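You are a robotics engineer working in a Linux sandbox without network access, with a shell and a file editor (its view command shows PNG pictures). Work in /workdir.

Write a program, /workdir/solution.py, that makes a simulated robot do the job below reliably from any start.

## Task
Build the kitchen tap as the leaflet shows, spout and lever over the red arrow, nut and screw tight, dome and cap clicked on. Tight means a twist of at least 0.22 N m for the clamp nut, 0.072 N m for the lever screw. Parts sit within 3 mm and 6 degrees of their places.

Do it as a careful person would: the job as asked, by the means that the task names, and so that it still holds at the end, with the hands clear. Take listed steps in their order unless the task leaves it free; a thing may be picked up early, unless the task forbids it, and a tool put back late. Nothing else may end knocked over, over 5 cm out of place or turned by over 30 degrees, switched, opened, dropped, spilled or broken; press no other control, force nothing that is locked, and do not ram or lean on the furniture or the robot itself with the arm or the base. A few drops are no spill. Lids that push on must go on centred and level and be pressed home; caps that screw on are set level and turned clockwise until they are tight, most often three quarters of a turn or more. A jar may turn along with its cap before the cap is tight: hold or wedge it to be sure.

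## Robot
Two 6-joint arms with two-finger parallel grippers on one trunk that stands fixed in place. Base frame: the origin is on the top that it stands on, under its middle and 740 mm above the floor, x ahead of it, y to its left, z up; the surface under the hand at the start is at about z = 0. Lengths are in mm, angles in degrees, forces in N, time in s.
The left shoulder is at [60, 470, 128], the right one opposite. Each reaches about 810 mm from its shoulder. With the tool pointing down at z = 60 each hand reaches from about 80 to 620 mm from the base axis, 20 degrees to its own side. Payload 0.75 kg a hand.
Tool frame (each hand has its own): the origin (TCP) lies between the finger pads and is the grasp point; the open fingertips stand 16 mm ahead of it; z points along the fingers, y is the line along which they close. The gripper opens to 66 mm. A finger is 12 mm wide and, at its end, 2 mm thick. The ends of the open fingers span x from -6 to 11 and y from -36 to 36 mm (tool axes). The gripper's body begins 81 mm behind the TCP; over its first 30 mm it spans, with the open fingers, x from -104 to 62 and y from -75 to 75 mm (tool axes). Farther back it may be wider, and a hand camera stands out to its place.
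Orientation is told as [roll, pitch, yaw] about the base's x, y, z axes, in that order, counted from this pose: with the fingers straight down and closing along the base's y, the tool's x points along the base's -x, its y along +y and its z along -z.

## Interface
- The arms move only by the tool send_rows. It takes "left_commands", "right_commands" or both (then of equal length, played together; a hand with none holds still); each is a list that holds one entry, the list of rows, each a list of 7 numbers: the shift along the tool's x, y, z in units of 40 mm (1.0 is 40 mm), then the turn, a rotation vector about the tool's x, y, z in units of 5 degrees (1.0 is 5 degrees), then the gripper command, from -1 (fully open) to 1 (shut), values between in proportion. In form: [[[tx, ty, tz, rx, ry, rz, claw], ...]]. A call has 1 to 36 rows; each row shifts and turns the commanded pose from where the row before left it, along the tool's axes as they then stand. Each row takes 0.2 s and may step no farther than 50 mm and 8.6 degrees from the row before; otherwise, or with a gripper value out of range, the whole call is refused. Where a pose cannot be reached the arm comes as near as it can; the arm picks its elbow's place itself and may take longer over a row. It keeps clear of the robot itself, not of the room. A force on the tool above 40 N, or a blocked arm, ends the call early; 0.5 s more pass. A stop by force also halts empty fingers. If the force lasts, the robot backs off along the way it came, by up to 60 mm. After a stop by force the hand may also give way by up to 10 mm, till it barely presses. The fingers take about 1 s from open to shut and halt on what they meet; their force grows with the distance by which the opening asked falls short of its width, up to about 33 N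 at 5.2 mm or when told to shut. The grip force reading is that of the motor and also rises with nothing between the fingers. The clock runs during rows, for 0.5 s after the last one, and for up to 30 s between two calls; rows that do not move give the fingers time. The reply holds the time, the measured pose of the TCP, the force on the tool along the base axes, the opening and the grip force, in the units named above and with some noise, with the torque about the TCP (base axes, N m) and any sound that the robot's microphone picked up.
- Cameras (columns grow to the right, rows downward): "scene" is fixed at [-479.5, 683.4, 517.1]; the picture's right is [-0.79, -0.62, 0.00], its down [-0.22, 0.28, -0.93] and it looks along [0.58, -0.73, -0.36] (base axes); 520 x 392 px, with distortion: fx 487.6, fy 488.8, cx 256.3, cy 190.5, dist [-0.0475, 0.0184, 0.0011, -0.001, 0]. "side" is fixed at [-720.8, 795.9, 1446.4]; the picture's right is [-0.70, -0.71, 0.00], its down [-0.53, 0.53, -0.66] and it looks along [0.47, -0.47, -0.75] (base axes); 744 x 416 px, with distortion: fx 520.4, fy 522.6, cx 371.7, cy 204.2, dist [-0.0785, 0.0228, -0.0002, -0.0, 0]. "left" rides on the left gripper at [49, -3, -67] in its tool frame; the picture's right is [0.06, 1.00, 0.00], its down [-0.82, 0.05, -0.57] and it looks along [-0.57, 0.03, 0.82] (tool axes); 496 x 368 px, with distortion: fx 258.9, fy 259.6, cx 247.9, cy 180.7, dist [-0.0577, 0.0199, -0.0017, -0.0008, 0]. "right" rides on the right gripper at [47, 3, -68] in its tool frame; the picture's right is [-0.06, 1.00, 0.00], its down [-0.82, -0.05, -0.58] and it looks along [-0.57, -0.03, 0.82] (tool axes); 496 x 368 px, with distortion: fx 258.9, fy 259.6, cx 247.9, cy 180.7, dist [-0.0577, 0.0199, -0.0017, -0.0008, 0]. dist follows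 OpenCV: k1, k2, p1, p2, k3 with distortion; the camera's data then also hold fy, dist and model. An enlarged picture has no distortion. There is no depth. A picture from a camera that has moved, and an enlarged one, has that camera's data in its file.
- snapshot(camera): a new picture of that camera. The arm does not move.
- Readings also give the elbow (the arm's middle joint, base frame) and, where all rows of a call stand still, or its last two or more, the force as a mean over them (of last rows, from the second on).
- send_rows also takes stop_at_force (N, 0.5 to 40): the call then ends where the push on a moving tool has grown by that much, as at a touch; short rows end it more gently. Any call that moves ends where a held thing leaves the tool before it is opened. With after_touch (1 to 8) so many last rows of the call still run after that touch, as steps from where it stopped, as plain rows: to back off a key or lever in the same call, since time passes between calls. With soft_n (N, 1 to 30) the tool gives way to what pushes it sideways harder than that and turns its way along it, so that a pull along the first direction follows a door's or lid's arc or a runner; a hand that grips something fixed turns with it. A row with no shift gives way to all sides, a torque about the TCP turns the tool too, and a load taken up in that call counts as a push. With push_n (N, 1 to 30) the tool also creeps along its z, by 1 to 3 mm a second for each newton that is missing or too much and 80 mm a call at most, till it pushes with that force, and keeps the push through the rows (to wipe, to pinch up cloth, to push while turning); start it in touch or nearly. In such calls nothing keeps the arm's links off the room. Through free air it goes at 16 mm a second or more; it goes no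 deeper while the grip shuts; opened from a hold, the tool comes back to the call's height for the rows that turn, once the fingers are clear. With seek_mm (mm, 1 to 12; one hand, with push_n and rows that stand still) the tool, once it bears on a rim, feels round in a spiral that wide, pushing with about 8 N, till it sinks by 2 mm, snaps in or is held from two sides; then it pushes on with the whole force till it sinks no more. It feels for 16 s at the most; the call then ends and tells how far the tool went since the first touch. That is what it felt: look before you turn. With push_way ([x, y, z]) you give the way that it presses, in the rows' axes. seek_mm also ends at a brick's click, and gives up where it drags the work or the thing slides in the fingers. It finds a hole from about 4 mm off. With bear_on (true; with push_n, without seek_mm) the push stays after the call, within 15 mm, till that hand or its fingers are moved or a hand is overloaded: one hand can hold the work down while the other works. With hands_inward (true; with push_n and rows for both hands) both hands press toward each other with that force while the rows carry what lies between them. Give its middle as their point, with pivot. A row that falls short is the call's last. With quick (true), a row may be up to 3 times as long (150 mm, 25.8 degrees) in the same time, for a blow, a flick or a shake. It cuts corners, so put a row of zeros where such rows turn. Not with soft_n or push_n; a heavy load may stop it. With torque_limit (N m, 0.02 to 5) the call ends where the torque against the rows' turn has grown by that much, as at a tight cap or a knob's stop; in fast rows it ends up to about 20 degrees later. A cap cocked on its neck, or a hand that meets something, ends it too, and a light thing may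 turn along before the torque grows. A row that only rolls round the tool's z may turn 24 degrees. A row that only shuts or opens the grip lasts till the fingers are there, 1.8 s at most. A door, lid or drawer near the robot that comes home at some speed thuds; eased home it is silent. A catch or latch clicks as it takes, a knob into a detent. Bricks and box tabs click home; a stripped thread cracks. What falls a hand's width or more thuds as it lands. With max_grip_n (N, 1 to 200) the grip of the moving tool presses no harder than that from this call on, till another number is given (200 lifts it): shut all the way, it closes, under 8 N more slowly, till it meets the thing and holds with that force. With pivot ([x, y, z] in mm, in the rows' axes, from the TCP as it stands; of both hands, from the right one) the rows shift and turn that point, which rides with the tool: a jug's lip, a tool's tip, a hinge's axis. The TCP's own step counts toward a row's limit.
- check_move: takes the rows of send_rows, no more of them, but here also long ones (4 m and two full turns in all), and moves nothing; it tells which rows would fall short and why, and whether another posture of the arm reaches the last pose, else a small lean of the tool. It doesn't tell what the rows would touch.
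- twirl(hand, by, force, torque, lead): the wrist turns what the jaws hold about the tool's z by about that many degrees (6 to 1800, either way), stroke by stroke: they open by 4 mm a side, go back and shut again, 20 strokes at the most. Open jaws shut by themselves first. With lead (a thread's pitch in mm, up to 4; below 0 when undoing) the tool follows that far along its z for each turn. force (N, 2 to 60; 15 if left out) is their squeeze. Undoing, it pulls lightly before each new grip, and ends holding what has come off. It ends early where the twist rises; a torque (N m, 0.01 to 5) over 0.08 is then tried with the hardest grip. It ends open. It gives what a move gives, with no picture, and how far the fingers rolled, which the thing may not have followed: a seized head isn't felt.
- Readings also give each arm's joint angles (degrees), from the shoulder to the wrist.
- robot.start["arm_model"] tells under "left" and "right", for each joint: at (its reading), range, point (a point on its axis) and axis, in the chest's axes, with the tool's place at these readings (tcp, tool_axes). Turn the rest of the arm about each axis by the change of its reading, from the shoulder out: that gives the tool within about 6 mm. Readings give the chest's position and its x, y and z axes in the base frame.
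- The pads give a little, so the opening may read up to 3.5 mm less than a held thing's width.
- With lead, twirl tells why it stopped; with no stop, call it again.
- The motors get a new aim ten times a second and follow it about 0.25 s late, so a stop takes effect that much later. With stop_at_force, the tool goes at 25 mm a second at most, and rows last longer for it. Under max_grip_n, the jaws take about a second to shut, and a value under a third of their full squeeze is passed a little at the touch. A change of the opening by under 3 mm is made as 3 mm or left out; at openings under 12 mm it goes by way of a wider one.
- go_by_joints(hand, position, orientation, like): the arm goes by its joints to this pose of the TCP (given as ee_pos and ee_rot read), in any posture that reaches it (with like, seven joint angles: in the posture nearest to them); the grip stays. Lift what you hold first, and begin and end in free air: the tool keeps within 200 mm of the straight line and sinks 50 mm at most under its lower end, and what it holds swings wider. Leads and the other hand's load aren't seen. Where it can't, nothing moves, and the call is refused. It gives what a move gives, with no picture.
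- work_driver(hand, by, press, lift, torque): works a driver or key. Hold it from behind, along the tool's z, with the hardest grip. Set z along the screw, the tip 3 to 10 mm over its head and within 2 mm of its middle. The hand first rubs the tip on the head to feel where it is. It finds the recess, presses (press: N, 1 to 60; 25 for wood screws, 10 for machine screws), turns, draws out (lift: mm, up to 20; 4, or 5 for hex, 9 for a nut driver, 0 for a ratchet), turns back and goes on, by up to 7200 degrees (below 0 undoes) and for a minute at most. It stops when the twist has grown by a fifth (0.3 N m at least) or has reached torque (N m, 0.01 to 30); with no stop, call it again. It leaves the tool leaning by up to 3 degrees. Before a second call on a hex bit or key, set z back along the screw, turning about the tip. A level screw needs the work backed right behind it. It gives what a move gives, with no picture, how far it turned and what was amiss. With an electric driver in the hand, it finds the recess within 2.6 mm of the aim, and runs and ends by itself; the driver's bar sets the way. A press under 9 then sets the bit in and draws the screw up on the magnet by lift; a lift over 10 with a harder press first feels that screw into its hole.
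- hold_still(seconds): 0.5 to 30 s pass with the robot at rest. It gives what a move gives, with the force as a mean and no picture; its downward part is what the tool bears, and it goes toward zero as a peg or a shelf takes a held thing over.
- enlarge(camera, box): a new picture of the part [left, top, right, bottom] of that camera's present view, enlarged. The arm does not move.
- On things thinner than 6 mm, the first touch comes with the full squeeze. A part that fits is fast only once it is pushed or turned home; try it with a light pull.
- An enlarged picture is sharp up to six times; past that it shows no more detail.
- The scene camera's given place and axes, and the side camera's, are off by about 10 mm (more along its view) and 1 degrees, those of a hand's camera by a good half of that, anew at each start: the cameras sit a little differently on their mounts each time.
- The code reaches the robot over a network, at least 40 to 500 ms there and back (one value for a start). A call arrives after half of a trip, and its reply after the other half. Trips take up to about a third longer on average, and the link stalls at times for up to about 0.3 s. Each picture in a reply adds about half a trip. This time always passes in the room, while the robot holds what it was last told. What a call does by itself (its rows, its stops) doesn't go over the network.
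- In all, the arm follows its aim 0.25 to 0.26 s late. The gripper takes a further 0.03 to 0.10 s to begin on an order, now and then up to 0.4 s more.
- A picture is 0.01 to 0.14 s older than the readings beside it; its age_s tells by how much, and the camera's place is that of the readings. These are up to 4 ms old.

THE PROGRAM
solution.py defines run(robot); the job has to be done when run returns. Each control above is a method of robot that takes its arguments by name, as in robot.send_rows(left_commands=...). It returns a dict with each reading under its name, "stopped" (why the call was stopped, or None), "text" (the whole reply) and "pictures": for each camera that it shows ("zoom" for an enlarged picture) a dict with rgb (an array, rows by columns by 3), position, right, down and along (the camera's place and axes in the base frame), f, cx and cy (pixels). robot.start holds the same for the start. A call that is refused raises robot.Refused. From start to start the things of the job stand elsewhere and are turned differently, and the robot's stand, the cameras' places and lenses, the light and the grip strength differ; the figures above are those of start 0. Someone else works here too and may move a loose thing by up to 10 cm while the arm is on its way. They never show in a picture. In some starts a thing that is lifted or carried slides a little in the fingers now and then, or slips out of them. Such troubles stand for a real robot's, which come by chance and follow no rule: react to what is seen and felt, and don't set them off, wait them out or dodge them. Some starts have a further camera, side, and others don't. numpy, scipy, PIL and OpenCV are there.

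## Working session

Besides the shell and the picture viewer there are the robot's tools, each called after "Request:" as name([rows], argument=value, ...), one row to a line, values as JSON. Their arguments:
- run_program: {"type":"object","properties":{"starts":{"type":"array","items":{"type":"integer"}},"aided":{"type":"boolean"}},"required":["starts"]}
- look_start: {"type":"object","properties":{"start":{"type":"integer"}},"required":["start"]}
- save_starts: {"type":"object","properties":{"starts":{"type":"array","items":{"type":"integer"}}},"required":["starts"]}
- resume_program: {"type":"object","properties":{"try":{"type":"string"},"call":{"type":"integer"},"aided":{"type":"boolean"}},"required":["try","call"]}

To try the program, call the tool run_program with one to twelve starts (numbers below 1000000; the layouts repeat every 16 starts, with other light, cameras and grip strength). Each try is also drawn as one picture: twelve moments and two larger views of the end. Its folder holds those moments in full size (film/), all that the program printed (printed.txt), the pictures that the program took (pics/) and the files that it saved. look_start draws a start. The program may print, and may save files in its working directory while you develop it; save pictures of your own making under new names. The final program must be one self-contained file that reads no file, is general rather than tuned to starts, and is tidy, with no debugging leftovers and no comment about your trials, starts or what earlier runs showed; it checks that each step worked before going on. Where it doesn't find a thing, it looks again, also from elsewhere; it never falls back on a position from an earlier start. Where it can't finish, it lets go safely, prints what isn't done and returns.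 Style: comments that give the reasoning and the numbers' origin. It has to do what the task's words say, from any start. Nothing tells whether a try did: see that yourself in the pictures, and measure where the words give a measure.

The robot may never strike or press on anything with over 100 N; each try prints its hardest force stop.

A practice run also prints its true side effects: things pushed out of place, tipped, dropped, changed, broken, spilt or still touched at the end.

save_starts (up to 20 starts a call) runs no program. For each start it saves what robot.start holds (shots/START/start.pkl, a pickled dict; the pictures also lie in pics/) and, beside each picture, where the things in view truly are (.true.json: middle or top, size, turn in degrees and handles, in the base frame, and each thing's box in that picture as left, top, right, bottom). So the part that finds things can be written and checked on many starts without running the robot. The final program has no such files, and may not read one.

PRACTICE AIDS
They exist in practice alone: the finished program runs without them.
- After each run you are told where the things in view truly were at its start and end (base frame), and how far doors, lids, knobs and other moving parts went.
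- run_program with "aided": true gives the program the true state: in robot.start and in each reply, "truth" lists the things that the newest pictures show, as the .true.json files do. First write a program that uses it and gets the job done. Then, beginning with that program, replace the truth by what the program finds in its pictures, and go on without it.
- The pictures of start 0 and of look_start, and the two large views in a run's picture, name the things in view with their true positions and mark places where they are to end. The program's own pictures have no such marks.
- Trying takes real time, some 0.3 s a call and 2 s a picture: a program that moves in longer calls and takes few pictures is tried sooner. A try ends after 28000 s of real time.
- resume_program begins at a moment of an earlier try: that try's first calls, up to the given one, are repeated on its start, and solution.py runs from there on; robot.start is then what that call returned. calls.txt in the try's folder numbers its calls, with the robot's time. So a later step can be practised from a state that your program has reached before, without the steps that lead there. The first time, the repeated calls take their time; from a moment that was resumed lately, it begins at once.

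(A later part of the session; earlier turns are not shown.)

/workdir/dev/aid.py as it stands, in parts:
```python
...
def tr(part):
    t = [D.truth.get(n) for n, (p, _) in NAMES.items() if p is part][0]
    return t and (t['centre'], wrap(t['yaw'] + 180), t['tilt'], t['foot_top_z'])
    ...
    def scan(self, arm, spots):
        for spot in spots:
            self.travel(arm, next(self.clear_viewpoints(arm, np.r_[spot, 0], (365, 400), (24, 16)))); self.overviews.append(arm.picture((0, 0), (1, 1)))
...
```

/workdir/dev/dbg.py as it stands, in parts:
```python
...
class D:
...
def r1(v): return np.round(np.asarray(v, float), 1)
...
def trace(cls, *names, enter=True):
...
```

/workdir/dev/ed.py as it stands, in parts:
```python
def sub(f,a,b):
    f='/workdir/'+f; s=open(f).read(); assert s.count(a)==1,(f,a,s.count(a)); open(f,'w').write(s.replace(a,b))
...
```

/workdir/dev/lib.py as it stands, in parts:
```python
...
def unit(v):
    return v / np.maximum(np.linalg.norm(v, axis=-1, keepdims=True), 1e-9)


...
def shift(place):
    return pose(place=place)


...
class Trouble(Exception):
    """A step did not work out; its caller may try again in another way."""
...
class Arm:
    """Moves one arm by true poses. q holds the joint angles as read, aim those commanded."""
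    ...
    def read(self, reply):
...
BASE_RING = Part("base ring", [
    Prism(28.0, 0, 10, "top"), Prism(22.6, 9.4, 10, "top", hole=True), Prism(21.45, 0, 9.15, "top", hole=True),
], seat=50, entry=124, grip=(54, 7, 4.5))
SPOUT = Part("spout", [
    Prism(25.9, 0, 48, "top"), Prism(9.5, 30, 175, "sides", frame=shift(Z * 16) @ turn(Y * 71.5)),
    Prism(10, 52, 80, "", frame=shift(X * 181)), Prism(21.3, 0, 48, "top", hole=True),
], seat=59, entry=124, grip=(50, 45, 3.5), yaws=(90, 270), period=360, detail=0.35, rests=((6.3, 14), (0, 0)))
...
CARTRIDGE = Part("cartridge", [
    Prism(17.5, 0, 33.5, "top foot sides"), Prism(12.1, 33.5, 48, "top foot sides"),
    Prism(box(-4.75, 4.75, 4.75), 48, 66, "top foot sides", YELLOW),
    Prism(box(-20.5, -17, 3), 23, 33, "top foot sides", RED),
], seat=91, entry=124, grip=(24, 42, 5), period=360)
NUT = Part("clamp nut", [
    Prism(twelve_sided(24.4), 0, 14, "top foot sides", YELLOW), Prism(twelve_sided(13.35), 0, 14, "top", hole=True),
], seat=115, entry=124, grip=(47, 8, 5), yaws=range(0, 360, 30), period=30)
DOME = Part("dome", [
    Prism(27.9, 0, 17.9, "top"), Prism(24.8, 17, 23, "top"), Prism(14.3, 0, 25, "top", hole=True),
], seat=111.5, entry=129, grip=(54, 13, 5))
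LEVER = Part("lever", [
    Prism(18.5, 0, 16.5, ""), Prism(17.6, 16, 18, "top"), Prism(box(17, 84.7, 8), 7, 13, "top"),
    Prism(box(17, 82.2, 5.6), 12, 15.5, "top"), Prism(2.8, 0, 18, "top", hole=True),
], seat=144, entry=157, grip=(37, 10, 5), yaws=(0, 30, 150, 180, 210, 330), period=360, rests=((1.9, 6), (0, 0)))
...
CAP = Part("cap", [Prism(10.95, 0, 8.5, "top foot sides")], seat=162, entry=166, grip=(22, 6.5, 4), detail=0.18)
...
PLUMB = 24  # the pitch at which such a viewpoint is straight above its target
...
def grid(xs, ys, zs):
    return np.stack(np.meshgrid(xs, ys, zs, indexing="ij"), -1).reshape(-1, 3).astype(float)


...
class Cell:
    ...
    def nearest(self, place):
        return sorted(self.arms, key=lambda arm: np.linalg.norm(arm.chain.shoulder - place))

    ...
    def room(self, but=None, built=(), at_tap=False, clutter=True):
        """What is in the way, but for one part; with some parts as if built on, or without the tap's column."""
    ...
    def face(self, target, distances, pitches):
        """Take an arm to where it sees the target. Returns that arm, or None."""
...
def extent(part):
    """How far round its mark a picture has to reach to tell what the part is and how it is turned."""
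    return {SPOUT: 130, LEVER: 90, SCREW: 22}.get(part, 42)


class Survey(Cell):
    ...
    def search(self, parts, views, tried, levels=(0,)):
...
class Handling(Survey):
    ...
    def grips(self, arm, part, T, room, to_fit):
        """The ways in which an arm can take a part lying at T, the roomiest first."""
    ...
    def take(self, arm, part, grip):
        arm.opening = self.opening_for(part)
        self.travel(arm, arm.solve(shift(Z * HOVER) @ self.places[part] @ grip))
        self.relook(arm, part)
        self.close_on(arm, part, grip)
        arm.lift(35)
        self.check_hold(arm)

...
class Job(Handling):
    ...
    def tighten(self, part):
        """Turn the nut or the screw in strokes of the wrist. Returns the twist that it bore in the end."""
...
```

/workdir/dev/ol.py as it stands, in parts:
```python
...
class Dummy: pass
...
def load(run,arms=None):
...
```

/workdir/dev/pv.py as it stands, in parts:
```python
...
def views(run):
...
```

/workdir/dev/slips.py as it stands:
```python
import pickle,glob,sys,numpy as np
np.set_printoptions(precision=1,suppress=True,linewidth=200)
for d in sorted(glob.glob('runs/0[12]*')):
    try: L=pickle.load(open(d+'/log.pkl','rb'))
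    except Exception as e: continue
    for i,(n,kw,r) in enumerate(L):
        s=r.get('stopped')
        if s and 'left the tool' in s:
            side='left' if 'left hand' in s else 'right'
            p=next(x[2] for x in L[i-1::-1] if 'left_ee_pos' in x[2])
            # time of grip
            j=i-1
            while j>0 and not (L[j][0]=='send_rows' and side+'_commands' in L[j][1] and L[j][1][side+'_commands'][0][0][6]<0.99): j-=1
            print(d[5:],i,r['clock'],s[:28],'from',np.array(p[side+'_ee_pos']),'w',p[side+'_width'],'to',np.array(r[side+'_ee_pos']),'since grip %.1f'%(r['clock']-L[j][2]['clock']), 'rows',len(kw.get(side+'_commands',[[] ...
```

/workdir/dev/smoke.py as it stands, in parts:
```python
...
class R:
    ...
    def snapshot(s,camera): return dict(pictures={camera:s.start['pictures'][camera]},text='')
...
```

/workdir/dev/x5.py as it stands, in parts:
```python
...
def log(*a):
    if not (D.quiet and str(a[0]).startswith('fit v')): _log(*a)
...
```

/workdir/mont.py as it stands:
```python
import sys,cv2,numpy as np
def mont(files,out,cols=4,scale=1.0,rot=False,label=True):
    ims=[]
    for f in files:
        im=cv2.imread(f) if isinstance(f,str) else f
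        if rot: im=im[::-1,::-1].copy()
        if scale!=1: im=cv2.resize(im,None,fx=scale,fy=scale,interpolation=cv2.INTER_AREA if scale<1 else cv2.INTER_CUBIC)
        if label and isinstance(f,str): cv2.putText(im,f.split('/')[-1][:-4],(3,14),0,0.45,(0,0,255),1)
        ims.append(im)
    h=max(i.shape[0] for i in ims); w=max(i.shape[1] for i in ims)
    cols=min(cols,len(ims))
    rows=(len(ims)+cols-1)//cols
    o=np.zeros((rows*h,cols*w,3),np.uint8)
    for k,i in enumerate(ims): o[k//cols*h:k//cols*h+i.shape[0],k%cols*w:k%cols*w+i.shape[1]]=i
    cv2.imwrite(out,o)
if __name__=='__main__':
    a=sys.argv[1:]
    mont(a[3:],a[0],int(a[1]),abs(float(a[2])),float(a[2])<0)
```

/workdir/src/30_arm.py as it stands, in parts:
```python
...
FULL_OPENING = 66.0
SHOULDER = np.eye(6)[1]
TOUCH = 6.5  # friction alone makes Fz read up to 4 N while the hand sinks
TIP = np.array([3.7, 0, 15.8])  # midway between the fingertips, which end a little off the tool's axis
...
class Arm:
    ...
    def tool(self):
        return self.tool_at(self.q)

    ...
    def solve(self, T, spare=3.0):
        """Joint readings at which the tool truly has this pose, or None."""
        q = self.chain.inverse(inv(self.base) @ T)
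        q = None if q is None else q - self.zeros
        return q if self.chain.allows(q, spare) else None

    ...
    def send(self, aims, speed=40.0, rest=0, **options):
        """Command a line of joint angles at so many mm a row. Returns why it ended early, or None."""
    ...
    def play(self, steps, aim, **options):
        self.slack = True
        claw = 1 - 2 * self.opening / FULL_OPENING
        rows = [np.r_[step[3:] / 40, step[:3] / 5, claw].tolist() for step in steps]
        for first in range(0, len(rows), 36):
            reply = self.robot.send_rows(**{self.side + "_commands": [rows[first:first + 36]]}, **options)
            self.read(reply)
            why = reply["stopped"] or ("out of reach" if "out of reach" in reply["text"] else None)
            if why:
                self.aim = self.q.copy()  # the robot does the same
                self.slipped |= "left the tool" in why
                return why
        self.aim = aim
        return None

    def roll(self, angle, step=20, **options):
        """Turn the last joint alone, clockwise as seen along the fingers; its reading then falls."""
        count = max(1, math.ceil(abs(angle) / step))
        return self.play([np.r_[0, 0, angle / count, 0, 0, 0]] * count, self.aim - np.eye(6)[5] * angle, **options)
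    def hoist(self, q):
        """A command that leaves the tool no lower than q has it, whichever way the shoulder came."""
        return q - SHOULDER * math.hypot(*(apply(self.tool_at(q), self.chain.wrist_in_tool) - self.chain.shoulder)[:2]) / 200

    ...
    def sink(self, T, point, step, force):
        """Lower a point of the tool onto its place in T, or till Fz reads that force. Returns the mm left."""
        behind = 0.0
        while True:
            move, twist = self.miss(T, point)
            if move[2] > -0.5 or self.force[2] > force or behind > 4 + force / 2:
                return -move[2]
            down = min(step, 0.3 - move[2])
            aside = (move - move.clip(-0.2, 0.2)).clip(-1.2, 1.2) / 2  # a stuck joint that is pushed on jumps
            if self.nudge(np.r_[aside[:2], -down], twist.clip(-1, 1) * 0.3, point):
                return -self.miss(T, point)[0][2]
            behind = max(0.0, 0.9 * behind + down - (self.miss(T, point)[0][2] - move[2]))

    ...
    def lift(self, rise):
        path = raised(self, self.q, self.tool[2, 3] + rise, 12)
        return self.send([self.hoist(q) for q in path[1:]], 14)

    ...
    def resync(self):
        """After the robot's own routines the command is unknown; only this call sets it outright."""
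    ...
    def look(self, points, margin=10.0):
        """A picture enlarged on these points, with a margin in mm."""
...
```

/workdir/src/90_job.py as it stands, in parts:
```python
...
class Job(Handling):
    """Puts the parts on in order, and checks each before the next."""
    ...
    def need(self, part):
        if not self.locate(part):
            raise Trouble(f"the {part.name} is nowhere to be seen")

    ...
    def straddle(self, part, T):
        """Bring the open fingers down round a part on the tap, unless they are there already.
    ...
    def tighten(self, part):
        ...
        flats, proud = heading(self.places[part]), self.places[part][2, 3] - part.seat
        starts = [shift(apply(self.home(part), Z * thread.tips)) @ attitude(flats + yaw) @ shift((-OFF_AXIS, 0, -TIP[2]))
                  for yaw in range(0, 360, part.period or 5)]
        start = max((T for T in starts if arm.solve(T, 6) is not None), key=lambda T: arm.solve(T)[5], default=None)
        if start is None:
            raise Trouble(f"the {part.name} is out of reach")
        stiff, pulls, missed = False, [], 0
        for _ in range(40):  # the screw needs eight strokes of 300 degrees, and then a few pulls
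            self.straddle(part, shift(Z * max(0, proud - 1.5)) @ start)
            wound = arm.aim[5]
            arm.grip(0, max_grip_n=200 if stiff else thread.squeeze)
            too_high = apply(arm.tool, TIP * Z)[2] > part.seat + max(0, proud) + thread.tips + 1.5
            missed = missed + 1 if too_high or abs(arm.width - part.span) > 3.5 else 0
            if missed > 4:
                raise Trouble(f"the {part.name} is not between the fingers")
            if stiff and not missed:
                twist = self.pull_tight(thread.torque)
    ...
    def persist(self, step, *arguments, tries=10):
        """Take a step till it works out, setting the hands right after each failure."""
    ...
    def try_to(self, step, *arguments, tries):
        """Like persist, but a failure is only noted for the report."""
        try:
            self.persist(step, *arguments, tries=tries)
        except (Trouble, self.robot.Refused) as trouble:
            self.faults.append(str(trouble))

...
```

```bash
cd /workdir && cat > dev/tw3.py <<'E'
"""per stiff pull: tip height at grip, result"""
import sys,re,glob
for run in sorted(sum((glob.glob('/workdir/runs/'+a+'*') for a in sys.argv[1:]),[])):
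    on=False; out=[]; z=None; pop=''
    for l in open(run+'/trace.txt'):
        if 'tighten(screw' in l: on=True
        if 'RESULT lever' in l and not on: lev=re.search(r'\[(.*?)\]',l)[1].split()[-1]
        if not on: continue
        m=re.search(r'grip \[0\.\].*tip \[(.*)\]',l)
        if m: z=float(m[1].split()[-1])-162; pop=''
        if 'left the tool' in l: pop='!'
        if 'pull_tight ->' in l: out.append(f'{z:.1f}:'+l.split()[-1].lstrip('0')+pop)
        if 'RESULT screw' in l: out.append('FEEL'+re.search(r'\[(.*?)\]',l)[1].split()[-1])
        if '===== cap' in l: break
    if out: print(run[-11:],'lever',lev,' '.join(out))
E
python3 dev/tw3.py 024 025 | cut -c1-420
```

```text
024_start48 lever 0.1 0.6:.10 0.8:.09 0.3:.10 0.9:.10 FEEL0.2
024_start49 lever -0.6 1.2: 1.1:.08 -0.9:.08 0.1:.10 0.3:.10 FEEL-0.5
024_start50 lever -0.3 -0.2:.09 1.1:.09 0.0:.10 FEEL-0.2
024_start51 lever 0.1 0.9:.08 0.2:.07 0.6:.07 1.0:.06 FEEL-0.1 1.3:.08 0.7: 0.2: 0.5: 0.5: 0.8:.09 -0.8:.07 -0.5:.07 0.4:.07 -0.6:.08 FEEL-0.3
024_start53 lever -0.1 0.8: 3.9: FEEL2.3 2.6: -0.3: FEEL0.3 2.4: 1.4:! FEEL0.2 FEEL0.2 FEEL0.1 FEEL0.1 -0.2:.08 1.2:.07! 0.3:.10 0.8:.07! 0.3:.08 FEEL0.1 FEEL0.1 -0.3:.07 FEEL-0.1
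024_start54 lever 0.3 -0.5: -0.5:.09 1.2:.10 FEEL-0.1
024_start56 lever -0.1 1.0:.08 1.2:.09 0.4:.09 0.0:.09 2.4: -0.8:.09 0.3:.08 0.7:.10 0.8:.07 0.9:.10 FEEL-0.
024_start59 lever -0.3 0.3:.10 0.6: -0.7:.07 0.2:.09 0.5:.10 0.6:.10 0.7:.11 FEEL0.3
024_start63 lever -0.4 0.5:.07 0.4:.06 -0.6:.06 2.0:.13 FEEL-0.1
025_start52 lever 0.4 0.5:.11 1.0:.09 0.1:.10 FEEL-0.2
025_start55 lever 0.4 0.6: 1.1:.10 0.4:.10 1.3:.09 FEEL0.1
025_start57 lever -0.3 0.7:.07 0.6:.07 0.8:.08 0.9:.07 1.3:.09 FEEL-0.3
025_start58 lever 0.1 1.1:.05! 0.1:.09 1.4:.06! -0.5:.09 0.4:.07 FEEL-0.1
025_start69 lever 0.1 1.0:.09 1.4:.05! 0.6:.04! 1.6:.05! 1.3:.11 1.1:.05! -0.3:.08 0.3:.07! 1.1:.05 1.0:.09! 1.0:.07! 0.9:.09 0.4:.06 1.0:.08 -0.6:.06 0.7:.06 1.5:! -0.4:.08 0.4:.08! -0.7:.06 0.3:.05! FEEL0. 1.1:.02! 1.3:.06! 1.3:.03! 0.4:.09 1.4:! 1.6:! 0.7:.06 0.6:.09 0.8:.07 FEEL-0.1
025_start70 lever 1.2 0.2:.10 1.9:.12 FEEL-0.2
025_start76 lever 0.1 1.3:.07 0.5:.07 1.2:.08! 0.3:.09 1.1:.03! 1.0:.06! 0.2:.10 FEEL-0.3
025_start85 lever 0.6 0.1:.10 0.3:.09 -0.2:.09 1.3:.07! 0.6:.05 0.3:.07 0.5:.06 FEEL-0.1
```

```bash
cd /workdir && cat src/40_vision.py; sed -n '/^def likelihood/,$p' src/72_bench.py; cat dev/pv.py
```

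```text
# ---------------------------------------------------------------- fitting outlines to pictures

# An edge is told by a step in one mix of red, green and blue, which is higher inside the thing.
# Chrome takes any colour, so there a step of any kind counts.
ANY = np.zeros(3)
RED = np.array([1.0, -1.0, 0.0])
YELLOW = np.array([0.5, 0.5, -1.0])
PALE = np.array([0.7, 0.3, 0.0])
DARK = np.array([0.0, -0.4, -0.6])
BLUE = np.array([-1.0, -0.3, 0.8])
DIRECTIONS = 12  # edge directions told apart in coarse searches


class View:
    """One undistorted picture of a hand camera, with the joint angles at which it was taken."""

    def __init__(self, arm, picture):
        self.arm, self.q, self.width = arm, arm.joints_of(picture), arm.width
        self.part, self.held = arm.part, arm.held
        self.rgb = np.ascontiguousarray(picture["rgb"])
        self.f, self.centre = picture["f"], np.array([picture["cx"], picture["cy"]])
        self.size = np.array(self.rgb.shape[1::-1])

    @property
    def camera(self):
        """Worked out anew each time, so that old pictures gain from a later calibration."""
        return self.arm.tool_at(self.q) @ self.arm.mount

    def pixels(self, in_camera):
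        return self.centre + self.f * in_camera[..., :2] / np.maximum(in_camera[..., 2:], 1.0)

    def project(self, points):
        return self.pixels(apply(inv(self.camera), points))

    def rays(self, pixels):
        flat = (np.asarray(pixels, float) - self.centre) / self.f
        return unit(np.concatenate([flat, np.ones_like(flat[..., :1])], -1) @ self.camera[:3, :3].T)

    def on_level(self, pixels, height):
        eye, rays = self.camera[:3, 3], self.rays(pixels)
        return eye + rays * (height - eye[2]) / np.minimum(rays[..., 2:], -1e-3)

    def shows(self, pixels, border=3):
        return ((pixels > border) & (pixels < self.size - 1 - border)).all(-1)

    def reduced(self, point, scale):
        """The same view shrunk, if need be, till a pixel is so many mm at that point."""
        factor = np.linalg.norm(point - self.camera[:3, 3]) / (self.f * scale)
        if factor > 0.9:
            return self
        small = copy.copy(self)
        small.rgb = cv2.resize(self.rgb, None, fx=factor, fy=factor, interpolation=cv2.INTER_AREA)
        small.f, small.centre = self.f * factor, (self.centre + 0.5) * factor - 0.5
        small.size = np.array(small.rgb.shape[1::-1])
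        return small

    def smooth(self):
        return cv2.GaussianBlur(self.rgb.astype(np.float32), (0, 0), 0.8)

    def mask_of(self, solids):
        """The pixels covered by convex solids, each given by points in the camera's frame."""
        mask = np.zeros(self.rgb.shape[:2], np.uint8)
        for solid in solids:
            corners = np.clip(self.pixels(solid), -5000, 5000)
            cv2.fillConvexPoly(mask, cv2.convexHull(np.round(corners).astype(np.int32)), 1)
        return mask

    def fingers(self, sought=None):
        """The pixels hidden by the fingers, and by what they hold unless that is the part sought."""
        solids = finger_solids(self.width)
        if self.part and self.part is not sought:
            solids += [apply(self.held, solid) for solid in self.part.solids]
        mask = self.mask_of([apply(inv(self.arm.mount), solid) for solid in solids])
        return cv2.dilate(mask, np.ones((7, 7), np.uint8))


class Outline:
    """Points along a thing's visible edges: place, direction, outward side and kind of edge."""

    def __init__(self):
        self.rows = np.zeros((0, 4, 3))

    def add(self, points, along, outward, mix):
        self.rows = np.concatenate([self.rows, np.stack(np.broadcast_arrays(points, along, outward, mix), 1)])

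    def line(self, a, b, outward, mix, count):
        a, b = np.asarray(a, float), np.asarray(b, float)
        self.add(a + (b - a) * np.linspace(0.12, 0.88, count)[:, None], unit(b - a), outward, mix)

    def circle(self, radius, height, mix, angles, outward=1):
        spokes = compass(angles)
        self.add(spokes * radius + Z * height, compass(angles + 90), spokes * outward, mix)

    def flanks(self, radius, low, high, eye, mix, count):
        """The two lines along which an upright cylinder turns away from the eye."""
        distance = math.hypot(*eye[:2])
        if distance > 1.5 * radius:
            spread = math.degrees(math.acos(radius / distance))
            for spoke in compass(swing(Z, X, eye) + np.array([spread, -spread])):
                self.line(spoke * radius + Z * low, spoke * radius + Z * high, spoke, mix, count)

    def keep(self, which):
        self.rows = self.rows[which]
        return self

    @property
    def points(self):
        return self.rows[:, 0]


class Overlay:
    """An outline laid over one picture."""

    def __init__(self, view, camera, outline, hidden):
        self.view, self.to_camera, self.outline, self.hidden = view, inv(camera), outline, hidden
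        self.image = view.smooth()
        self.slopes = np.stack([cv2.Sobel(self.image, cv2.CV_32F, *d, ksize=3) / 8 for d in ((1, 0), (0, 1))])
        # Most of any picture is plain, so the median slope is the camera's grain.
        self.grain = max(0.8, float(np.median(np.linalg.norm(self.slopes[0, ::3, ::3], axis=-1))))

    def lay(self, T):
        """Model points in sight, their pixels, outward normals in the picture and colour mixes."""
        relative = self.to_camera @ T
        points, along, outward, mix = self.outline(inv(relative)[:3, 3]).rows.transpose(1, 0, 2)
        at, ahead, outside = (self.view.pixels(apply(relative, points + 0.1 * d)) for d in (0, along, outward))
        normals = unit(ahead - at)[:, ::-1] * [1, -1]
        normals *= np.where(((outside - at) * normals).sum(1, keepdims=True) < 0, -1, 1)
        seen = self.view.shows(at)
        columns, rows = np.round(at[seen]).astype(int).T
        seen[seen] = self.hidden[rows, columns] == 0
        return points[seen], at[seen], normals[seen], mix[seen]

    def edge_maps(self):
        """For each direction, how clearly (0 to 1) each pixel lies on an edge of that direction."""
        return edge_maps(self.slopes, self.grain) * (self.hidden == 0)

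    def slide(self, T, reach):
        """The best place for the outline within reach (mm) across the line of sight, and its score."""
        points, at, normals, _ = self.lay(T)
        if len(at) < 12:
            return T, -np.inf
        scale = apply(self.to_camera @ T, points.mean(0))[2] / self.view.f
        span = int(min(reach / scale, 150)) + 1
        votes = np.zeros((2 * span + 1, 2 * span + 1), np.float32)
        for corner, direction in zip(np.round(at).astype(int) - span, direction_of(normals)):
            (left, top), (right, bottom) = np.maximum(corner, 0), np.minimum(corner + 2 * span + 1, self.view.size)
            votes[top - corner[1]:bottom - corner[1], left - corner[0]:right - corner[0]] += \
                self.edge_maps[direction, top:bottom, left:right]
        _, score, _, best = cv2.minMaxLoc(votes)
        return shift((np.array(best) - span) * scale @ self.to_camera[:2, :3]) @ T, score - len(at) / 4

    def match(self, T, reach):
        """For each model point, the likeliest edge within reach (pixels) along its normal."""
        points, at, normals, mix = self.lay(T)
        if not len(at):
            return points, at, normals, np.zeros(0)
        steps = np.arange(-reach - 3.5, reach + 3.6, 0.5)
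        lines, aside = at[:, None] + normals[:, None] * steps[:, None], normals[:, None, ::-1] * [1.4, -1.4]
        colours = np.mean([cv2.remap(self.image, (lines + k * aside).astype(np.float32), None, cv2.INTER_LINEAR,
                                     borderMode=cv2.BORDER_REPLICATE) for k in (-1, 0, 1)], 0)  # evens out a thread
        fall = colours[:, :-2] - colours[:, 2:]
        rise = np.where(mix.any(1)[:, None], 1.5 * np.einsum("nsc,nc->ns", fall, mix), np.linalg.norm(fall, axis=2))
        before, here, after, steps = rise[:, 4:-6], rise[:, 5:-5], rise[:, 6:-4], steps[6:-6]
        sharp = here - np.minimum(rise[:, :-10], rise[:, 10:]).clip(0)  # a shadow's slope goes on to both sides
        clarity = np.where((here >= before) & (here > after) & (sharp > 2.5 * self.grain) & (sharp > 0.3 * here),
                           sharp / (np.abs(sharp) + 8 * self.grain), 0)
        pick = np.arange(len(at)), (clarity * np.exp(-0.5 * (steps / reach) ** 2)).argmax(1)
        between = 0.25 * (before[pick] - after[pick]) / np.minimum(before[pick] - 2 * here[pick] + after[pick], -1e-6)
        offsets = steps[pick[1]] + np.clip(between, -0.5, 0.5)
        return points, at + normals * offsets[:, None], normals, clarity[pick]


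def direction_of(normals):
    return np.round(np.arctan2(normals[..., 1], normals[..., 0]) / np.pi * DIRECTIONS).astype(int) % DIRECTIONS


def edge_maps(slopes, grain):
    xx, xy, yy = ((slopes[i] * slopes[j]).sum(-1) for i, j in ((0, 0), (0, 1), (1, 1)))
    energy = xx + yy + 1e-6
    # Dividing by the strongest slope nearby keeps a glaring edge as thin as a faint one.
    clarity = np.sqrt(energy / (cv2.dilate(energy, np.ones((5, 5), np.uint8)) + (5 * grain) ** 2))
    maps = []
    for c, s, _ in compass(np.arange(DIRECTIONS) * 180 / DIRECTIONS).tolist():
        maps.append(clarity * ((c * c * xx + 2 * c * s * xy + s * s * yy) / energy) ** 4)
    return np.array(maps)


Fit = collections.namedtuple("Fit", "pose share count information")


def refine(overlays, T, expected, spread, reaches=(4, 3, 2, 1.5)):
    """Move a pose until its outline lies on the pictures' edges.

    spread tells how far (degrees about, mm along the bench's axes) it may be from the expected one.
    The result's share is the part of the outline in sight that found an edge.
    """
    def varied(six):
        return pose(rot(six[:3]) @ expected[:3, :3], expected[:3, 3] + six[3:])

    def misses(moved):
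        return np.concatenate([((o.view.pixels(apply(o.to_camera @ moved, points)) - found) * normals).sum(1)
                               for o, (points, found, normals, _) in zip(overlays, matches)])

    x, prior = np.r_[rotvec(T @ inv(expected)), (T - expected)[:3, 3]], np.diag(1 / np.square(spread))
    for reach in reaches:
        matches = [overlay.match(varied(x), reach) for overlay in overlays]
        clarity = np.concatenate([match[3] for match in matches])
        if len(clarity) < 12:
            return Fit(T, 0.0, 0, np.zeros((6, 6)))
        for _ in range(3):
            miss, slope = jacobian(lambda six: misses(varied(six)), x)
            weights = clarity / (1 + (miss / (0.3 * reach)) ** 2)
            x = x - np.linalg.solve(slope.T * weights @ slope + prior, slope.T @ (weights * miss) + prior @ x)
    T = varied(x)
    miss, slope = jacobian(lambda six: misses(T @ from_six(six)), np.zeros(6))
    hits = (np.abs(miss) < 1.0) & (clarity > 0)
    return Fit(T, hits.mean(), int(hits.sum()), slope[hits].T @ slope[hits])
def likelihood(views, part, rest):
    """For each place on the bench, how much it looks as if the part lay there so."""
    def weighed(field, *kernels):
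        return [cv2.filter2D(layer, -1, kernel) for layer, kernel in zip(field, kernels)]

    (x, y), votes = np.mgrid[-32:33, -32:33], 0
    if part is SCREW:  # a speck of 19 by 7 mm with some shadow, on plain ground
        field = laid_over(views, specks, rest[2, 3])
        for c, s, _ in compass(np.arange(0, 180, 20)):
            off = np.hypot((np.abs(x * c + y * s) - 6).clip(0), y * c - x * s)
            core, wider, ground = (m / m.sum() for m in (off < 3.5, off < 5.5, np.abs(off - 8.5) < 2.5))
            unlike, darker = weighed(field, core - 1.5 * ground, wider - ground)
            votes = np.maximum(votes, np.minimum(unlike, 0.4) + 2 * np.minimum(darker, 0.15))
        return votes
    rims = [(np.linalg.norm(piece.rim[0], axis=1).mean(), apply(rest, Z * piece.high)[2])
            for piece in part.pieces if "top" in piece.edges and len(piece.corners) >= 12]
    for radius, height in rims:
        ring, twice = np.exp(-0.5 * (np.hypot(x, y) - radius) ** 2), 2 * np.arctan2(y, x)
        votes += sum(weighed(laid_over(views, edge_field, height), ring * np.cos(twice), ring * np.sin(twice)))
    return votes / sum(2 * np.pi * radius for radius, _ in rims)


def likely_places(views, part, levels):
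    """Where on these levels the part may lie, the likeliest first. True places mostly score over 0.65."""
    peaks = []
    for level, rest in itertools.product(levels, part.rests):
        votes = likelihood(views, part, shift(Z * level) @ rest)
        for at in np.argwhere((votes > 0.4) & (votes == cv2.dilate(votes, np.ones((21, 21))))):
            peaks.append((-votes[tuple(at)], *(BENCH_CORNER + at), level))
    return [np.array(peak[1:], float) for peak in sorted(peaks)]
"""pv.py cols scale RUN idx[r].. RUN idx.. -> v/a.png: pictures by view index, with their fits drawn"""
from ol import *
def views(run):
    S=pickle.load(open(run+'/state.pkl','rb')); L=pickle.load(open(run+'/log.pkl','rb'))
    for c,p in L[0][2]['pictures'].items(): p['rgb']=cv2.imread(f'{run}/pics/000_{c}.png')[:,:,::-1]
    rb=Dummy(); rb.start=L[0][2]; arms={s:Arm(rb,s) for s in('left','right')}
    for s,a in arms.items(): a.set_errors(S['errors'][s])
    files=sorted([f for f in glob.glob(run+'/pics/*.png') if not os.path.basename(f).startswith('000')],key=lambda f:int(os.path.basename(f).split('_')[0])); out=[]
    for d,f in zip(S['views'],files):
        v=View.__new__(View); v.__dict__.update(d); v.rgb=np.ascontiguousarray(cv2.imread(f)[:,:,::-1]); v.arm=arms.get(d['side']); v.part=BYNAME.get(d.get('part')); v.size=np.array(v.rgb.shape[1::-1]); v.index=len(out); v.file=f; out.append(v)
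    S['arms']=arms; S['robot']=rb
    return S,out
BYNAME={p.name:p for p in PARTS}
if __name__=='__main__':
    ims=[]
    if os.path.exists('v/a.png'): os.remove('v/a.png')
    for i in sys.argv[3:]:
        if '_' in i: S,vs=views('runs/'+i); run=i; continue
        v=vs[int(i.rstrip('r'))]; im=v.rgb[:,:,::-1].copy()
        for n,T,s,c in ([] if i.endswith('r') else sorted(getattr(v,'fits',[]),key=lambda f:-f[2]*f[3])[:1]):
            if n in BYNAME: draw(v,BYNAME[n].outline,T,hidden=v.fingers(BYNAME[n]),im=im)
        cv2.putText(im,f'{run[9:]}:{v.index} t{v.clock:.0f}',(3,14),0,.5,(0,0,255)); ims.append(cv2.resize(im,(496,368)))
    mont(ims,'v/a.png',int(sys.argv[1]),float(sys.argv[2]))
```

```bash
cd /workdir && export OMP_NUM_THREADS=1; grep -h 'BEST.* cap Fit' runs/025_start76/trace.txt runs/025_start52/trace.txt runs/025_start69/trace.txt | cut -c1-70 | head -12; grep -h 'BEST' runs/025_start61/trace.txt | sed -n '12,20p' | cut -c1-140; sed -n '1,/^def likelihood/p' src/72_bench.py
```

```text
 152.9     BEST v83 cap Fit([ 344.  -256.8    2.5] h3.7 l0.2 s1.00 n42
1455.2     BEST v193 cap Fit([ 343.9 -257.1    2.5] h2.6 l0.2 s0.95 n3
1475.5     BEST v200 cap Fit([ 316.4 -297.6    0.2] h-0.0 l0.0 s1.00 n
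1479.4     BEST v201 cap Fit([ 316.6 -298.4    2.4] h4.8 l0.4 s0.95 n5
1517.1    BEST v204 cap Fit([140.7  20.6   1.6] h-16.5 l0.1 s0.91 n50)
1649.8     BEST v220 cap Fit([268.8 -53.9  50.1] h-0.0 l0.0 s0.31 n10)
1652.1     BEST v221 cap Fit([267.1 -54.8  49.9] h-0.0 l0.1 s0.35 n19)
1655.5     BEST v222 cap Fit([266.1 -27.9  47. ] h0.0 l0.0 s0.10 n4) m
1657.6     BEST v223 cap Fit([273.4 -35.2  50. ] h-0.0 l0.0 s0.17 n9) 
1666.8     BEST v224 cap Fit([260.4  48.4  53.2] h-0.0 l0.0 s0.18 n7) 
1668.4     BEST v225 cap Fit([257.1  45.7  50. ] h-0.0 l0.0 s0.12 n7) 
1676.1     BEST v226 cap Fit([322.9 -54.4  46.8] h0.0 l0.0 s0.38 n12) 
 306.2    BEST v114 base ring Fit([274.1 338.2   1. ] h-7.9 l0.4 s0.96 n146) mark [274.1 338.2  11. ] true ([277.0, 337.0, 5.0], -55.0, 0, [
 373.2    BEST v119 spout Fit([388.1 226.7   5.4] h-82.7 l13.6 s0.88 n122) mark [389.  215.4  52.1] true ([400.0, 134.0, 28.0], -83.0, 14, [
 451.0     BEST v166 cap Fit([460.1 285.8   5.2] h1.5 l5.6 s0.76 n41) mark [459.4 286.2  13.6] true ([224.0, -369.0, 5.0], 48.0, 0, [0.0, 11
 457.9     BEST v167 cap Fit([457.8 269.9  -3.2] h1.2 l0.2 s0.41 n23) mark [457.8 269.9   5.3] true ([224.0, -369.0, 5.0], 48.0, 0, [0.0, 11
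 463.8     BEST v168 screw Fit([457.9 282.    4.2] h-10.3 l80.1 s0.35 n26) mark [453.1 282.9   3.3] true ([190.0, 36.0, 3.0], 152.0, 80, [-4
 840.8     BEST v459 cap Fit([452.5 277.6   0. ] h-0.0 l0.0 s0.52 n28) mark [452.5 277.6   8.5] true ([224.0, -369.0, 5.0], 48.0, 0, [0.0, 1
 848.2     BEST v460 lever Fit([452.8 285.1  -3.1] h165.9 l0.0 s0.40 n62) mark [452.8 285.1  13.4] true ([298.0, -121.0, 9.0], -47.0, 0, [0.
1165.8     BEST v711 cap Fit([460.6 286.3  -1.4] h-5.9 l3.8 s0.78 n42) mark [460.  286.2   7.1] true ([224.0, -369.0, 5.0], 48.0, 0, [0.0, 1
1173.0     BEST v712 slip ring Fit([453.1 288.1  15.3] h-0.0 l0.1 s0.25 n29) mark [453.1 288.1  20.3] true ([215.0, 270.0, 15.0], 90.0, 0, [


# ---------------------------------------------------------------- the bench, from many pictures

BENCH_CORNER, BENCH_SIZE = np.array([-40, -560]), np.array([760, 1120])  # as far as the arms reach
CUBE = np.array([5, 5, 8])  # the grain of the map of obstacles
TALLEST = 216  # the driver in its holder; only the leaflet is higher
LEAFLET_SIDE, LEAFLET_TOP, LEAFLET_SLOPE = 212, 266, 0.56  # an A3 sheet that leans back by 30 degrees


def tint(view):
    """The ratio of blue to red, which shadows hardly change."""
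    r, _, b = np.log(view.smooth() + 3).transpose(2, 0, 1)
    return b - r


def carve(views, cubes, known):
    """For each cube, how many pictures show the bare bench through it, and how many an unknown thing."""
    votes = np.zeros((3, len(cubes)), np.uint8)
    for arm in {view.arm for view in views}:
        own = [view for view in views if view.arm is arm]
        counts, tints = np.histogram(np.concatenate([tint(v)[v.fingers() == 0] for v in own]), np.arange(-1, 1, 0.02))
        bench = tints[ndimage.gaussian_filter1d(counts * 1.0, 3).argmax()]
        for view in own:
            bare = np.abs(tint(view) - bench) < 0.17  # half of the way to grey
            kind = np.where(cv2.erode(cv2.medianBlur(bare.astype(np.uint8), 5), None), 1, 2)
            solids = [apply(inv(view.camera), solid) for solid in known]
            covered = view.mask_of([solid for solid in solids if solid[:, 2].min() > 20])
            kind[(view.fingers() | cv2.dilate(covered, None, iterations=4)) > 0] = 0
            for first in range(0, len(cubes), 50000):  # in batches, to save memory
                at = np.round(view.project(cubes[first:first + 50000])).astype(int)
                seen = np.flatnonzero(view.shows(at))
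                votes[kind[at[seen, 1], at[seen, 0]], first + seen] += 1
    return votes[1:]


def find_leaflet(floor, bare, covered):
    """The middle of the leaflet's foot, with x to its back: a line with bare bench before and beside it."""
    patch = grid(*[np.arange(-55, 56) * CUBE[0]] * 2, 0).reshape(111, 111, 3)
    options = []
    for yaw in range(0, 360, 2):
        behind, along, _ = np.moveaxis(patch @ rot(Z * yaw), -1, 0)
        under, round_it = ((np.abs(along) < LEAFLET_SIDE + more) & (behind > -more) & (behind < 40) for more in (0, 30))
        round_it &= ~under
        votes = cv2.filter2D(covered * 1.0 - bare, -1, under / under.sum() - round_it / round_it.sum(),
                             borderType=cv2.BORDER_CONSTANT)
        options.append((votes.max(), yaw, shift(floor.reshape(-1, 3)[votes.argmax()]) @ turn(Z * yaw)))
    score, _, foot = max(options)
    return foot if score > 1.2 else None  # a perfect match has 2


def map_clutter(views, known, body):
    """Points on all that stands on the bench besides the known solids and the robot, and where parts can lie."""
    axes = [np.arange(low, high, step) for low, high, step in
            zip(np.r_[BENCH_CORNER, 0], np.r_[BENCH_CORNER + BENCH_SIZE, TALLEST + 1], CUBE)]
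    cubes = grid(*axes).reshape(*map(len, axes), 3)
    through, stopped = carve(views, cubes.reshape(-1, 3), known).reshape(2, *cubes.shape[:3])
    filled, floor = through <= stopped / 8, cubes[:, :, 0]  # one picture in nine may err; what none shows is filled
    bare = ~filled[..., 0]
    top = cv2.fillConvexPoly(np.zeros(bare.shape, np.uint8), cv2.convexHull(np.argwhere(bare)[:, ::-1]), 1) > 0
    top &= Room(body * [1, 1, 0]).distance(floor) > 20
    leaflet, face = find_leaflet(floor, bare, ~bare & (stopped[..., 0] > 0)), np.zeros((0, 3))
    if leaflet is not None:
        face = grid(0, np.linspace(-LEAFLET_SIDE, LEAFLET_SIDE, 54), np.linspace(0, LEAFLET_TOP, 36))
        face = apply(leaflet, face + X * face[:, 2:] * LEAFLET_SLOPE)
        behind, along, _ = np.moveaxis(apply(inv(leaflet), floor), -1, 0)
        top &= (behind < -8) | (np.abs(along) > LEAFLET_SIDE + 10 + np.where(bare, 0, behind / 2))
    filled[..., 0] &= top & ndimage.binary_closing(~bare & (stopped[..., 0] > 0), iterations=3)  # also under a part
    for level in range(1, filled.shape[2]):  # nothing floats, or juts out past its own foot
        filled[..., level] &= filled[..., 0] & ndimage.binary_dilation(filled[..., level - 1])
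    # Paint marks are flat, but carve no better than low blocks. Both are sunk a little, so that they
    # keep parts from being put there, yet not fingers from coming down. What is under 20 mm wide counts so.
    solid = filled & ndimage.binary_opening(filled[..., 0], np.ones((5, 5)))[..., None]
    return np.vstack([face, cubes[solid & ~ndimage.binary_erosion(solid)], floor[filled[..., 0]] - 3 * Z]), top


def edge_field(image, seen):
    """Each pixel's edge as a vector at twice its angle, so that light on dark adds to dark on light."""
    dy, dx = (cv2.Sobel(image, -1, *d) / 8 for d in ((1, 0), (0, 1)))
    xx, xy, yy = (np.einsum("ijk,ijk->ij", a, b) for a, b in ((dx, dx), (dx, dy), (dy, dy)))
    strongest = cv2.dilate(xx + yy, None) + 25 * max(0.5, np.median((xx + yy)[seen]))
    return np.dstack([xx - yy, 2 * xy]) / strongest[..., None]


def specks(image, seen):
    """How far each pixel is unlike its surroundings, and how far darker, which paint and scratches never are."""
    around = cv2.medianBlur(image.astype(np.uint8), 27) + 0.5
    off = (image - around) / (around.mean(-1, keepdims=True) + 2)
    return np.dstack([3 * np.linalg.norm(off, axis=-1), -6 * off.mean(-1)]).clip(0, 1)


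def laid_over(views, measure, height):
    """The mean of a measure over pictures warped as if from straight above, a pixel to the mm.

    They agree only on what lies at the height for which they are warped.
    """
    total = np.zeros((*BENCH_SIZE, 3), np.float32)
    for view in views:
        corners = view.on_level(grid((0, 1), (0, 1), 0)[:, :2] * view.size, height)[:, :2] - BENCH_CORNER
        low, high = (c.clip(0, BENCH_SIZE - 1).astype(int) for c in (corners.min(0), corners.max(0)))
        lens = np.c_[X * view.f, Y * view.f, np.r_[view.centre, 1]]
        warp = lens @ inv(view.camera)[:3] @ shift(np.r_[BENCH_CORNER + low, height])[:, [1, 0, 3]]
        flat, seen = (cv2.warpPerspective(image, warp, (high + 1 - low)[::-1], flags=cv2.WARP_INVERSE_MAP | cv2.INTER_LINEAR)
                      for image in (view.smooth(), 255 - 255 * view.fingers()))
        seen = cv2.erode(seen, None) == 255
        if seen.any():
            total[low[0]:high[0] + 1, low[1]:high[1] + 1] += np.dstack([measure(flat, seen), seen]) * seen[..., None]
    return cv2.split(total[..., :2] / (total[..., 2:] + 0.2))


def likelihood(views, part, rest):
```

```bash
cd /workdir && export OMP_NUM_THREADS=1; grep -h 'fit v.* cap Fit' runs/025_start76/trace.txt | cut -c1-50 | sed -n '1,5p'; grep -h ' v[0-9]* cap Fit' runs/025_start52/trace.txt | cut -c1-50;  python3 dev/pv.py 3 0.8 025_start76 83r 193r 194r 200r 201r 202r
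```

```text
1464.1    fit v194 cap Fit([ 341.1 -259.5   28.7] 
1488.3    fit v202 cap Fit([ 316.1 -298.    36. ] 
1494.5    fit v203 cap Fit([143.1  23.   62.8] h-1
1528.0   fit v205 cap Fit([139.9  23.2  32.2] h-15
1532.0   fit v206 cap Fit([276.5  12.5 204.5] h-29
 144.6     BEST v80 cap Fit([ 363.1 -107.1   -0.2]
1342.8     BEST v180 cap Fit([ 362.5 -106.8   -0.5
1354.8    fit v181 cap Fit([ 360.9 -109.6   30.7] 
1363.9    fit v182 cap Fit([140.8   3.6  52.8] h10
1384.8    BEST v183 cap Fit([139.   -0.1  -0.4] h1
1394.8   fit v184 cap Fit([138.7   3.9  30.8] h104
1399.7   fit v185 cap Fit([272.6  11.9 204.3] h74.
1403.1   fit v186 cap Fit([274.7   7.  176.2] h74.
1420.4  fit v188 cap Fit([275.3   7.6 161.3] h90.1
```

View /workdir/v/a.png

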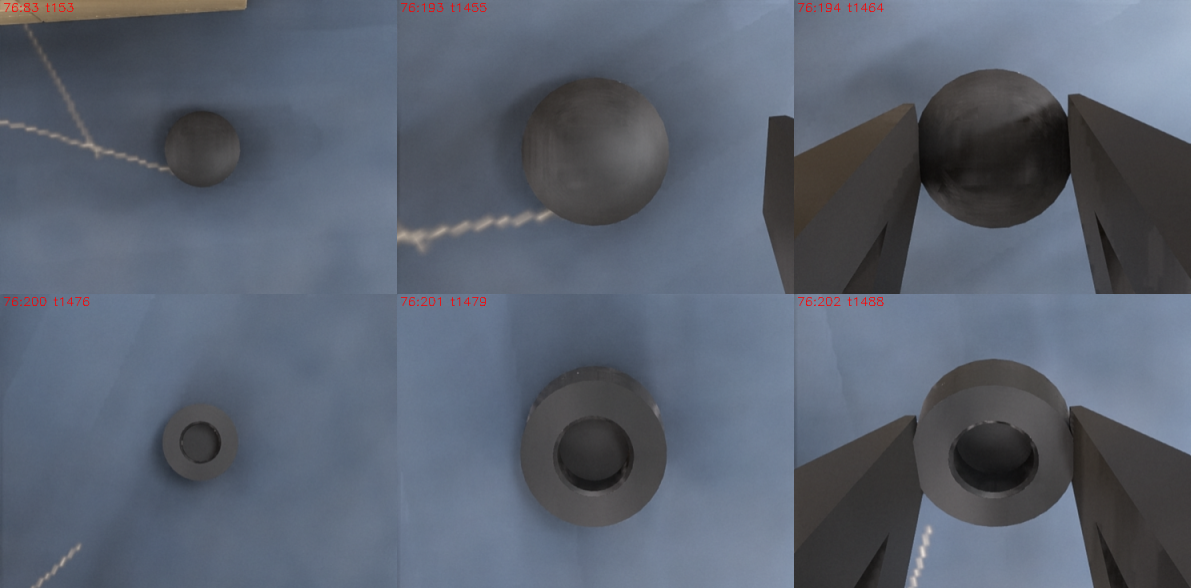

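```bash
cd /workdir && export OMP_NUM_THREADS=1; cat > dev/aq.py <<'E'
"""largest gaps between aim and reading"""
from ol import *
for run in sorted(sum((glob.glob('/workdir/runs/'+a+'*') for a in sys.argv[1:]),[])):
    try: S=pickle.load(open(run+'/state.pkl','rb')); L=pickle.load(open(run+'/log.pkl','rb'))
    except Exception: continue
    for c,p in L[0][2]['pictures'].items(): p['rgb']=np.zeros((368,496,3))
    rb=Dummy(); rb.start=L[0][2]; arms={s:Arm(rb,s) for s in('left','right')}; d=[]; t=[]; Q=[]
    for i,(name,kw,r) in enumerate(L[:-1]):
        if name=='send_rows':
            s='left' if 'left_commands' in kw else 'right'
            if len(kw[s+'_commands'][0])==36: continue
            a=arms[s]; a.read(r); d.append(S['snaps'][i+1][s][0]-a.q); t.append(r['clock']); Q.append(a.q)
    d=np.abs(d); print(run[-11:],r1(d.max(0)),[int(t[k]) for k in d.argmax(0)],'q5max',r1(np.max(Q,0)[4]))
print(a.chain.low,a.chain.high)
E
python3 dev/aq.py 024 025
```

```text
Traceback (most recent call last):
  File "/workdir/dev/aq.py", line 13, in <module>
    d=np.abs(d); print(run[-11:],r1(d.max(0)),[int(t[k]) for k in d.argmax(0)],'q5max',r1(np.max(Q,0)[4]))
                                 ^^
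NameError: name 'r1' is not defined. Did you mean: 'rb'?
```

```bash
cd /workdir && export OMP_NUM_THREADS=1; cat dev/ol.py; sed -i 's/^from ol import \*/from ol import *\nr1=lambda v:np.round(v,1)/' dev/aq.py; python3 dev/aq.py 024 025 | sed 's/  */ /g'
```

```text
"""offline helpers on top of lib"""
import sys,os,glob,pickle
sys.path.insert(0,'/workdir/dev'); sys.path.insert(0,'/workdir')
import lib
from lib import *
from mont import mont
np.set_printoptions(precision=2,suppress=True,linewidth=200)
class Dummy: pass
def loadlog(run):
    L=pickle.load(open(run+'/log.pkl','rb'))
    files=sorted([f for f in glob.glob(run+'/pics/*.png') if not os.path.basename(f).startswith('000')],key=lambda f:int(os.path.basename(f).split('_')[0]))
    for c,p in L[0][2]['pictures'].items(): p['rgb']=cv2.imread(f'{run}/pics/000_{c}.png')[:,:,::-1]
    k=0
    for n,kw,r in L[1:]:
        for c,p in r.get('pictures',{}).items(): p['file']=files[k]; k+=1
    return L
def load(run,arms=None):
    L=loadlog(run); rb=Dummy(); rb.start=L[0][2]
    arms=arms or {s:Arm(rb,s) for s in('left','right')}; vs=[]
    for n,kw,r in L:
        if 'clock' in r:
            for a in arms.values(): a.read(r)
        if n=='enlarge' and kw['camera'] in arms:
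            p=r['pictures']['zoom']; p['rgb']=cv2.imread(p['file'])[:,:,::-1]; v=View(arms[kw['camera']],p); v.file=p['file']; v.truth={t['name']:t for t in r.get('truth',[])}; vs.append(v)
    return L,arms,vs
def draw(view,outline,T,camera=None,hidden=None,text='',im=None):
    o=Overlay(view,view.camera if camera is None else camera,outline,view.fingers() if hidden is None else hidden)
    im=view.rgb[:,:,::-1].copy() if im is None else im
    _,at,_,_=o.lay(T); _,found,_,cl=o.match(T,1.5)
    for a,f,c in zip(at,found,cl): cv2.circle(im,tuple(np.round(a*8).astype(int)),7,(0,255,0) if c>0 and np.linalg.norm(a-f)<1 else (255,0,255),-1,cv2.LINE_AA,3)
    cv2.putText(im,text,(3,14),0,.45,(0,0,255))
    return im
024_start48 [1.7 3.5 1.8 1.4 1.2 4.2] [729, 839, 269, 729, 1226, 712] q5max 119.5
024_start49 [0.7 3. 1.7 1.3 1. 3.7] [432, 929, 126, 813, 808, 801] q5max 119.4
024_start50 [1.1 3.6 2. 1.4 1.3 3.1] [503, 406, 51, 843, 378, 832] q5max 119.5
024_start51 [1.1 3.4 4. 1.8 1.7 4.8] [789, 1160, 789, 789, 781, 778] q5max 119.3
024_start53 [1. 4.1 7.4 1.6 4.1 3.6] [1000, 1293, 1851, 1005, 1851, 924] q5max 119.6
024_start54 [1.1 3.3 2.1 1.6 1.2 3.8] [968, 467, 968, 968, 913, 907] q5max 119.4
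024_start56 [1.6 3.8 2.3 1.7 1.8 3.4] [655, 461, 655, 655, 460, 638] q5max 119.3
024_start59 [1.2 3.2 2.2 1.4 2.1 4.3] [1770, 1027, 857, 897, 857, 796] q5max 119.6
024_start63 [1.3 3.3 2. 1.2 1.3 3.6] [786, 609, 1601, 786, 570, 775] q5max 119.6
025_start52 [1.3 3.3 2.8 1.3 2.2 3.6] [1337, 950, 653, 1337, 445, 633] q5max 119.3
025_start55 [1.7 3.4 3.1 1.4 1.5 2.6] [673, 445, 1407, 673, 1407, 655] q5max 119.8
025_start57 [1.3 3.2 2.3 1.5 1.1 3.2] [656, 23, 68, 656, 68, 646] q5max 119.4
025_start58 [1.8 3.5 2.3 1.6 1.1 3.6] [1562, 360, 568, 1562, 39, 747] q5max 119.4
025_start61 [1. 3.1 3. 0.8 1.3 1.1] [957, 1620, 596, 429, 1741, 429] q5max 119.4
025_start62 [10.5 23.5 36.1 18.2 22.4 19.3] [709, 719, 719, 669, 719, 669] q5max 121.3
025_start69 [1.6 3.6 3.1 1.8 1.4 2.9] [839, 310, 60, 2982, 826, 752] q5max 119.7
025_start70 [1.1 3.9 2.5 2.6 1.4 3.8] [904, 652, 1212, 1194, 636, 893] q5max 119.6
025_start76 [1.7 3.5 2.4 1.7 1.4 3.2] [719, 1621, 1599, 1645, 1599, 708] q5max 119.5
025_start85 [2.6 3.5 5.3 1.7 2.7 3.1] [1545, 290, 1630, 1545, 1630, 693] q5max 119.9
[-175. -104. 2. -175. -105. -175.] [175. 70. 178. 175. 126. 175.]
```

```bash
cd /workdir && export OMP_NUM_THREADS=1
python3 - <<'E'
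import sys; sys.path.insert(0,'/workdir/dev')
from ed import *
sub('src/30_arm.py','''        self.aim = aim
        return None
''','''        self.aim = aim
        if (np.abs(aim - self.q) > GIVE).any():  # near a joint's end, or near itself, the robot drops rows without a word
            self.resync()
            return "it fell short"
        return None
''')
sub('src/30_arm.py','''TOUCH = 6.5''','''GIVE = np.array([4, 6, 7, 4, 3.2, 8])  # each joint stays within so many degrees of its command, even under load
TOUCH = 6.5''')
sub('src/30_arm.py','''self.force[2] > force or behind > 4 + force / 2:''','''self.force[2] > force or behind > 4 + force / 2 or math.hypot(*move[:2]) > 5:''')
sub('src/90_job.py','''            self.straddle(part, shift(Z * max(0, proud - 1.5)) @ start)''','''            self.straddle(part, shift(Z * (max(0, proud - 1.5) - 0.7 * stiff)) @ start)  # a full stroke sinks 0.7 mm''')
E
cat > dev/x7.py <<'E'
def main(robot):
    c = Job(robot)
    c.persist(c.get_bearings, tries=2); c.persist(c.survey, tries=3)
    D.drops = []
    for part in (CAP, DOME, LEVER, CARTRIDGE, NUT, BASE_RING, SPOUT):
        def drop():
            c.need(part); T, room = c.places[part], c.room(part)
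            arm, grip = next(((arm, g) for arm in c.nearest(T[:3, 3]) for g in c.grips(arm, part, T, room, False)), (None, None))
            if arm is None: raise Trouble('no grip')
            c.take(arm, part, grip); arm.lift(c.dice.uniform(60, 150))
            way = unit((c.stand - arm.tool)[:3, 3] * [1, 1, 0]); q = arm.solve(shift(way * 70) @ arm.tool)
            arm.part, arm.opening = None, FULL_OPENING
            arm.send([arm.hoist(q)] if q is not None else [], 28, rest=4)
            first = len(D.views); robot.snapshot(camera='scene'); D.views.append(dict(side='scene', clock=D.clock))
            at = np.array(tr(part)[0]); log('DROP', part.name, 'from', r1(arm.tool[:3, 3]), tr(part), 'views', first + 1)
            c.clutter = np.vstack([c.clutter, at + grid(*[np.arange(-40, 41, 10)] * 2, 30)])
            c.scan([arm.tool[:2, 3]])
            for slant in (0, -12, -24):
                if a := c.face(at, np.arange(170 + extent(part), 420, 50), [PLUMB + slant]): a.look(at, extent(part)); log('CLOSE', part.name, len(D.views) - 1, tr(part))
        c.try_to(drop, tries=3)
    log('FINAL', c.faults)
E
python3 build.py dbg.py aid.py tr.py x5.py x7.py && python3 dev/smoke.py 0 2>&1 | tail -3
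```

```text
 352.8  cpu 62
```

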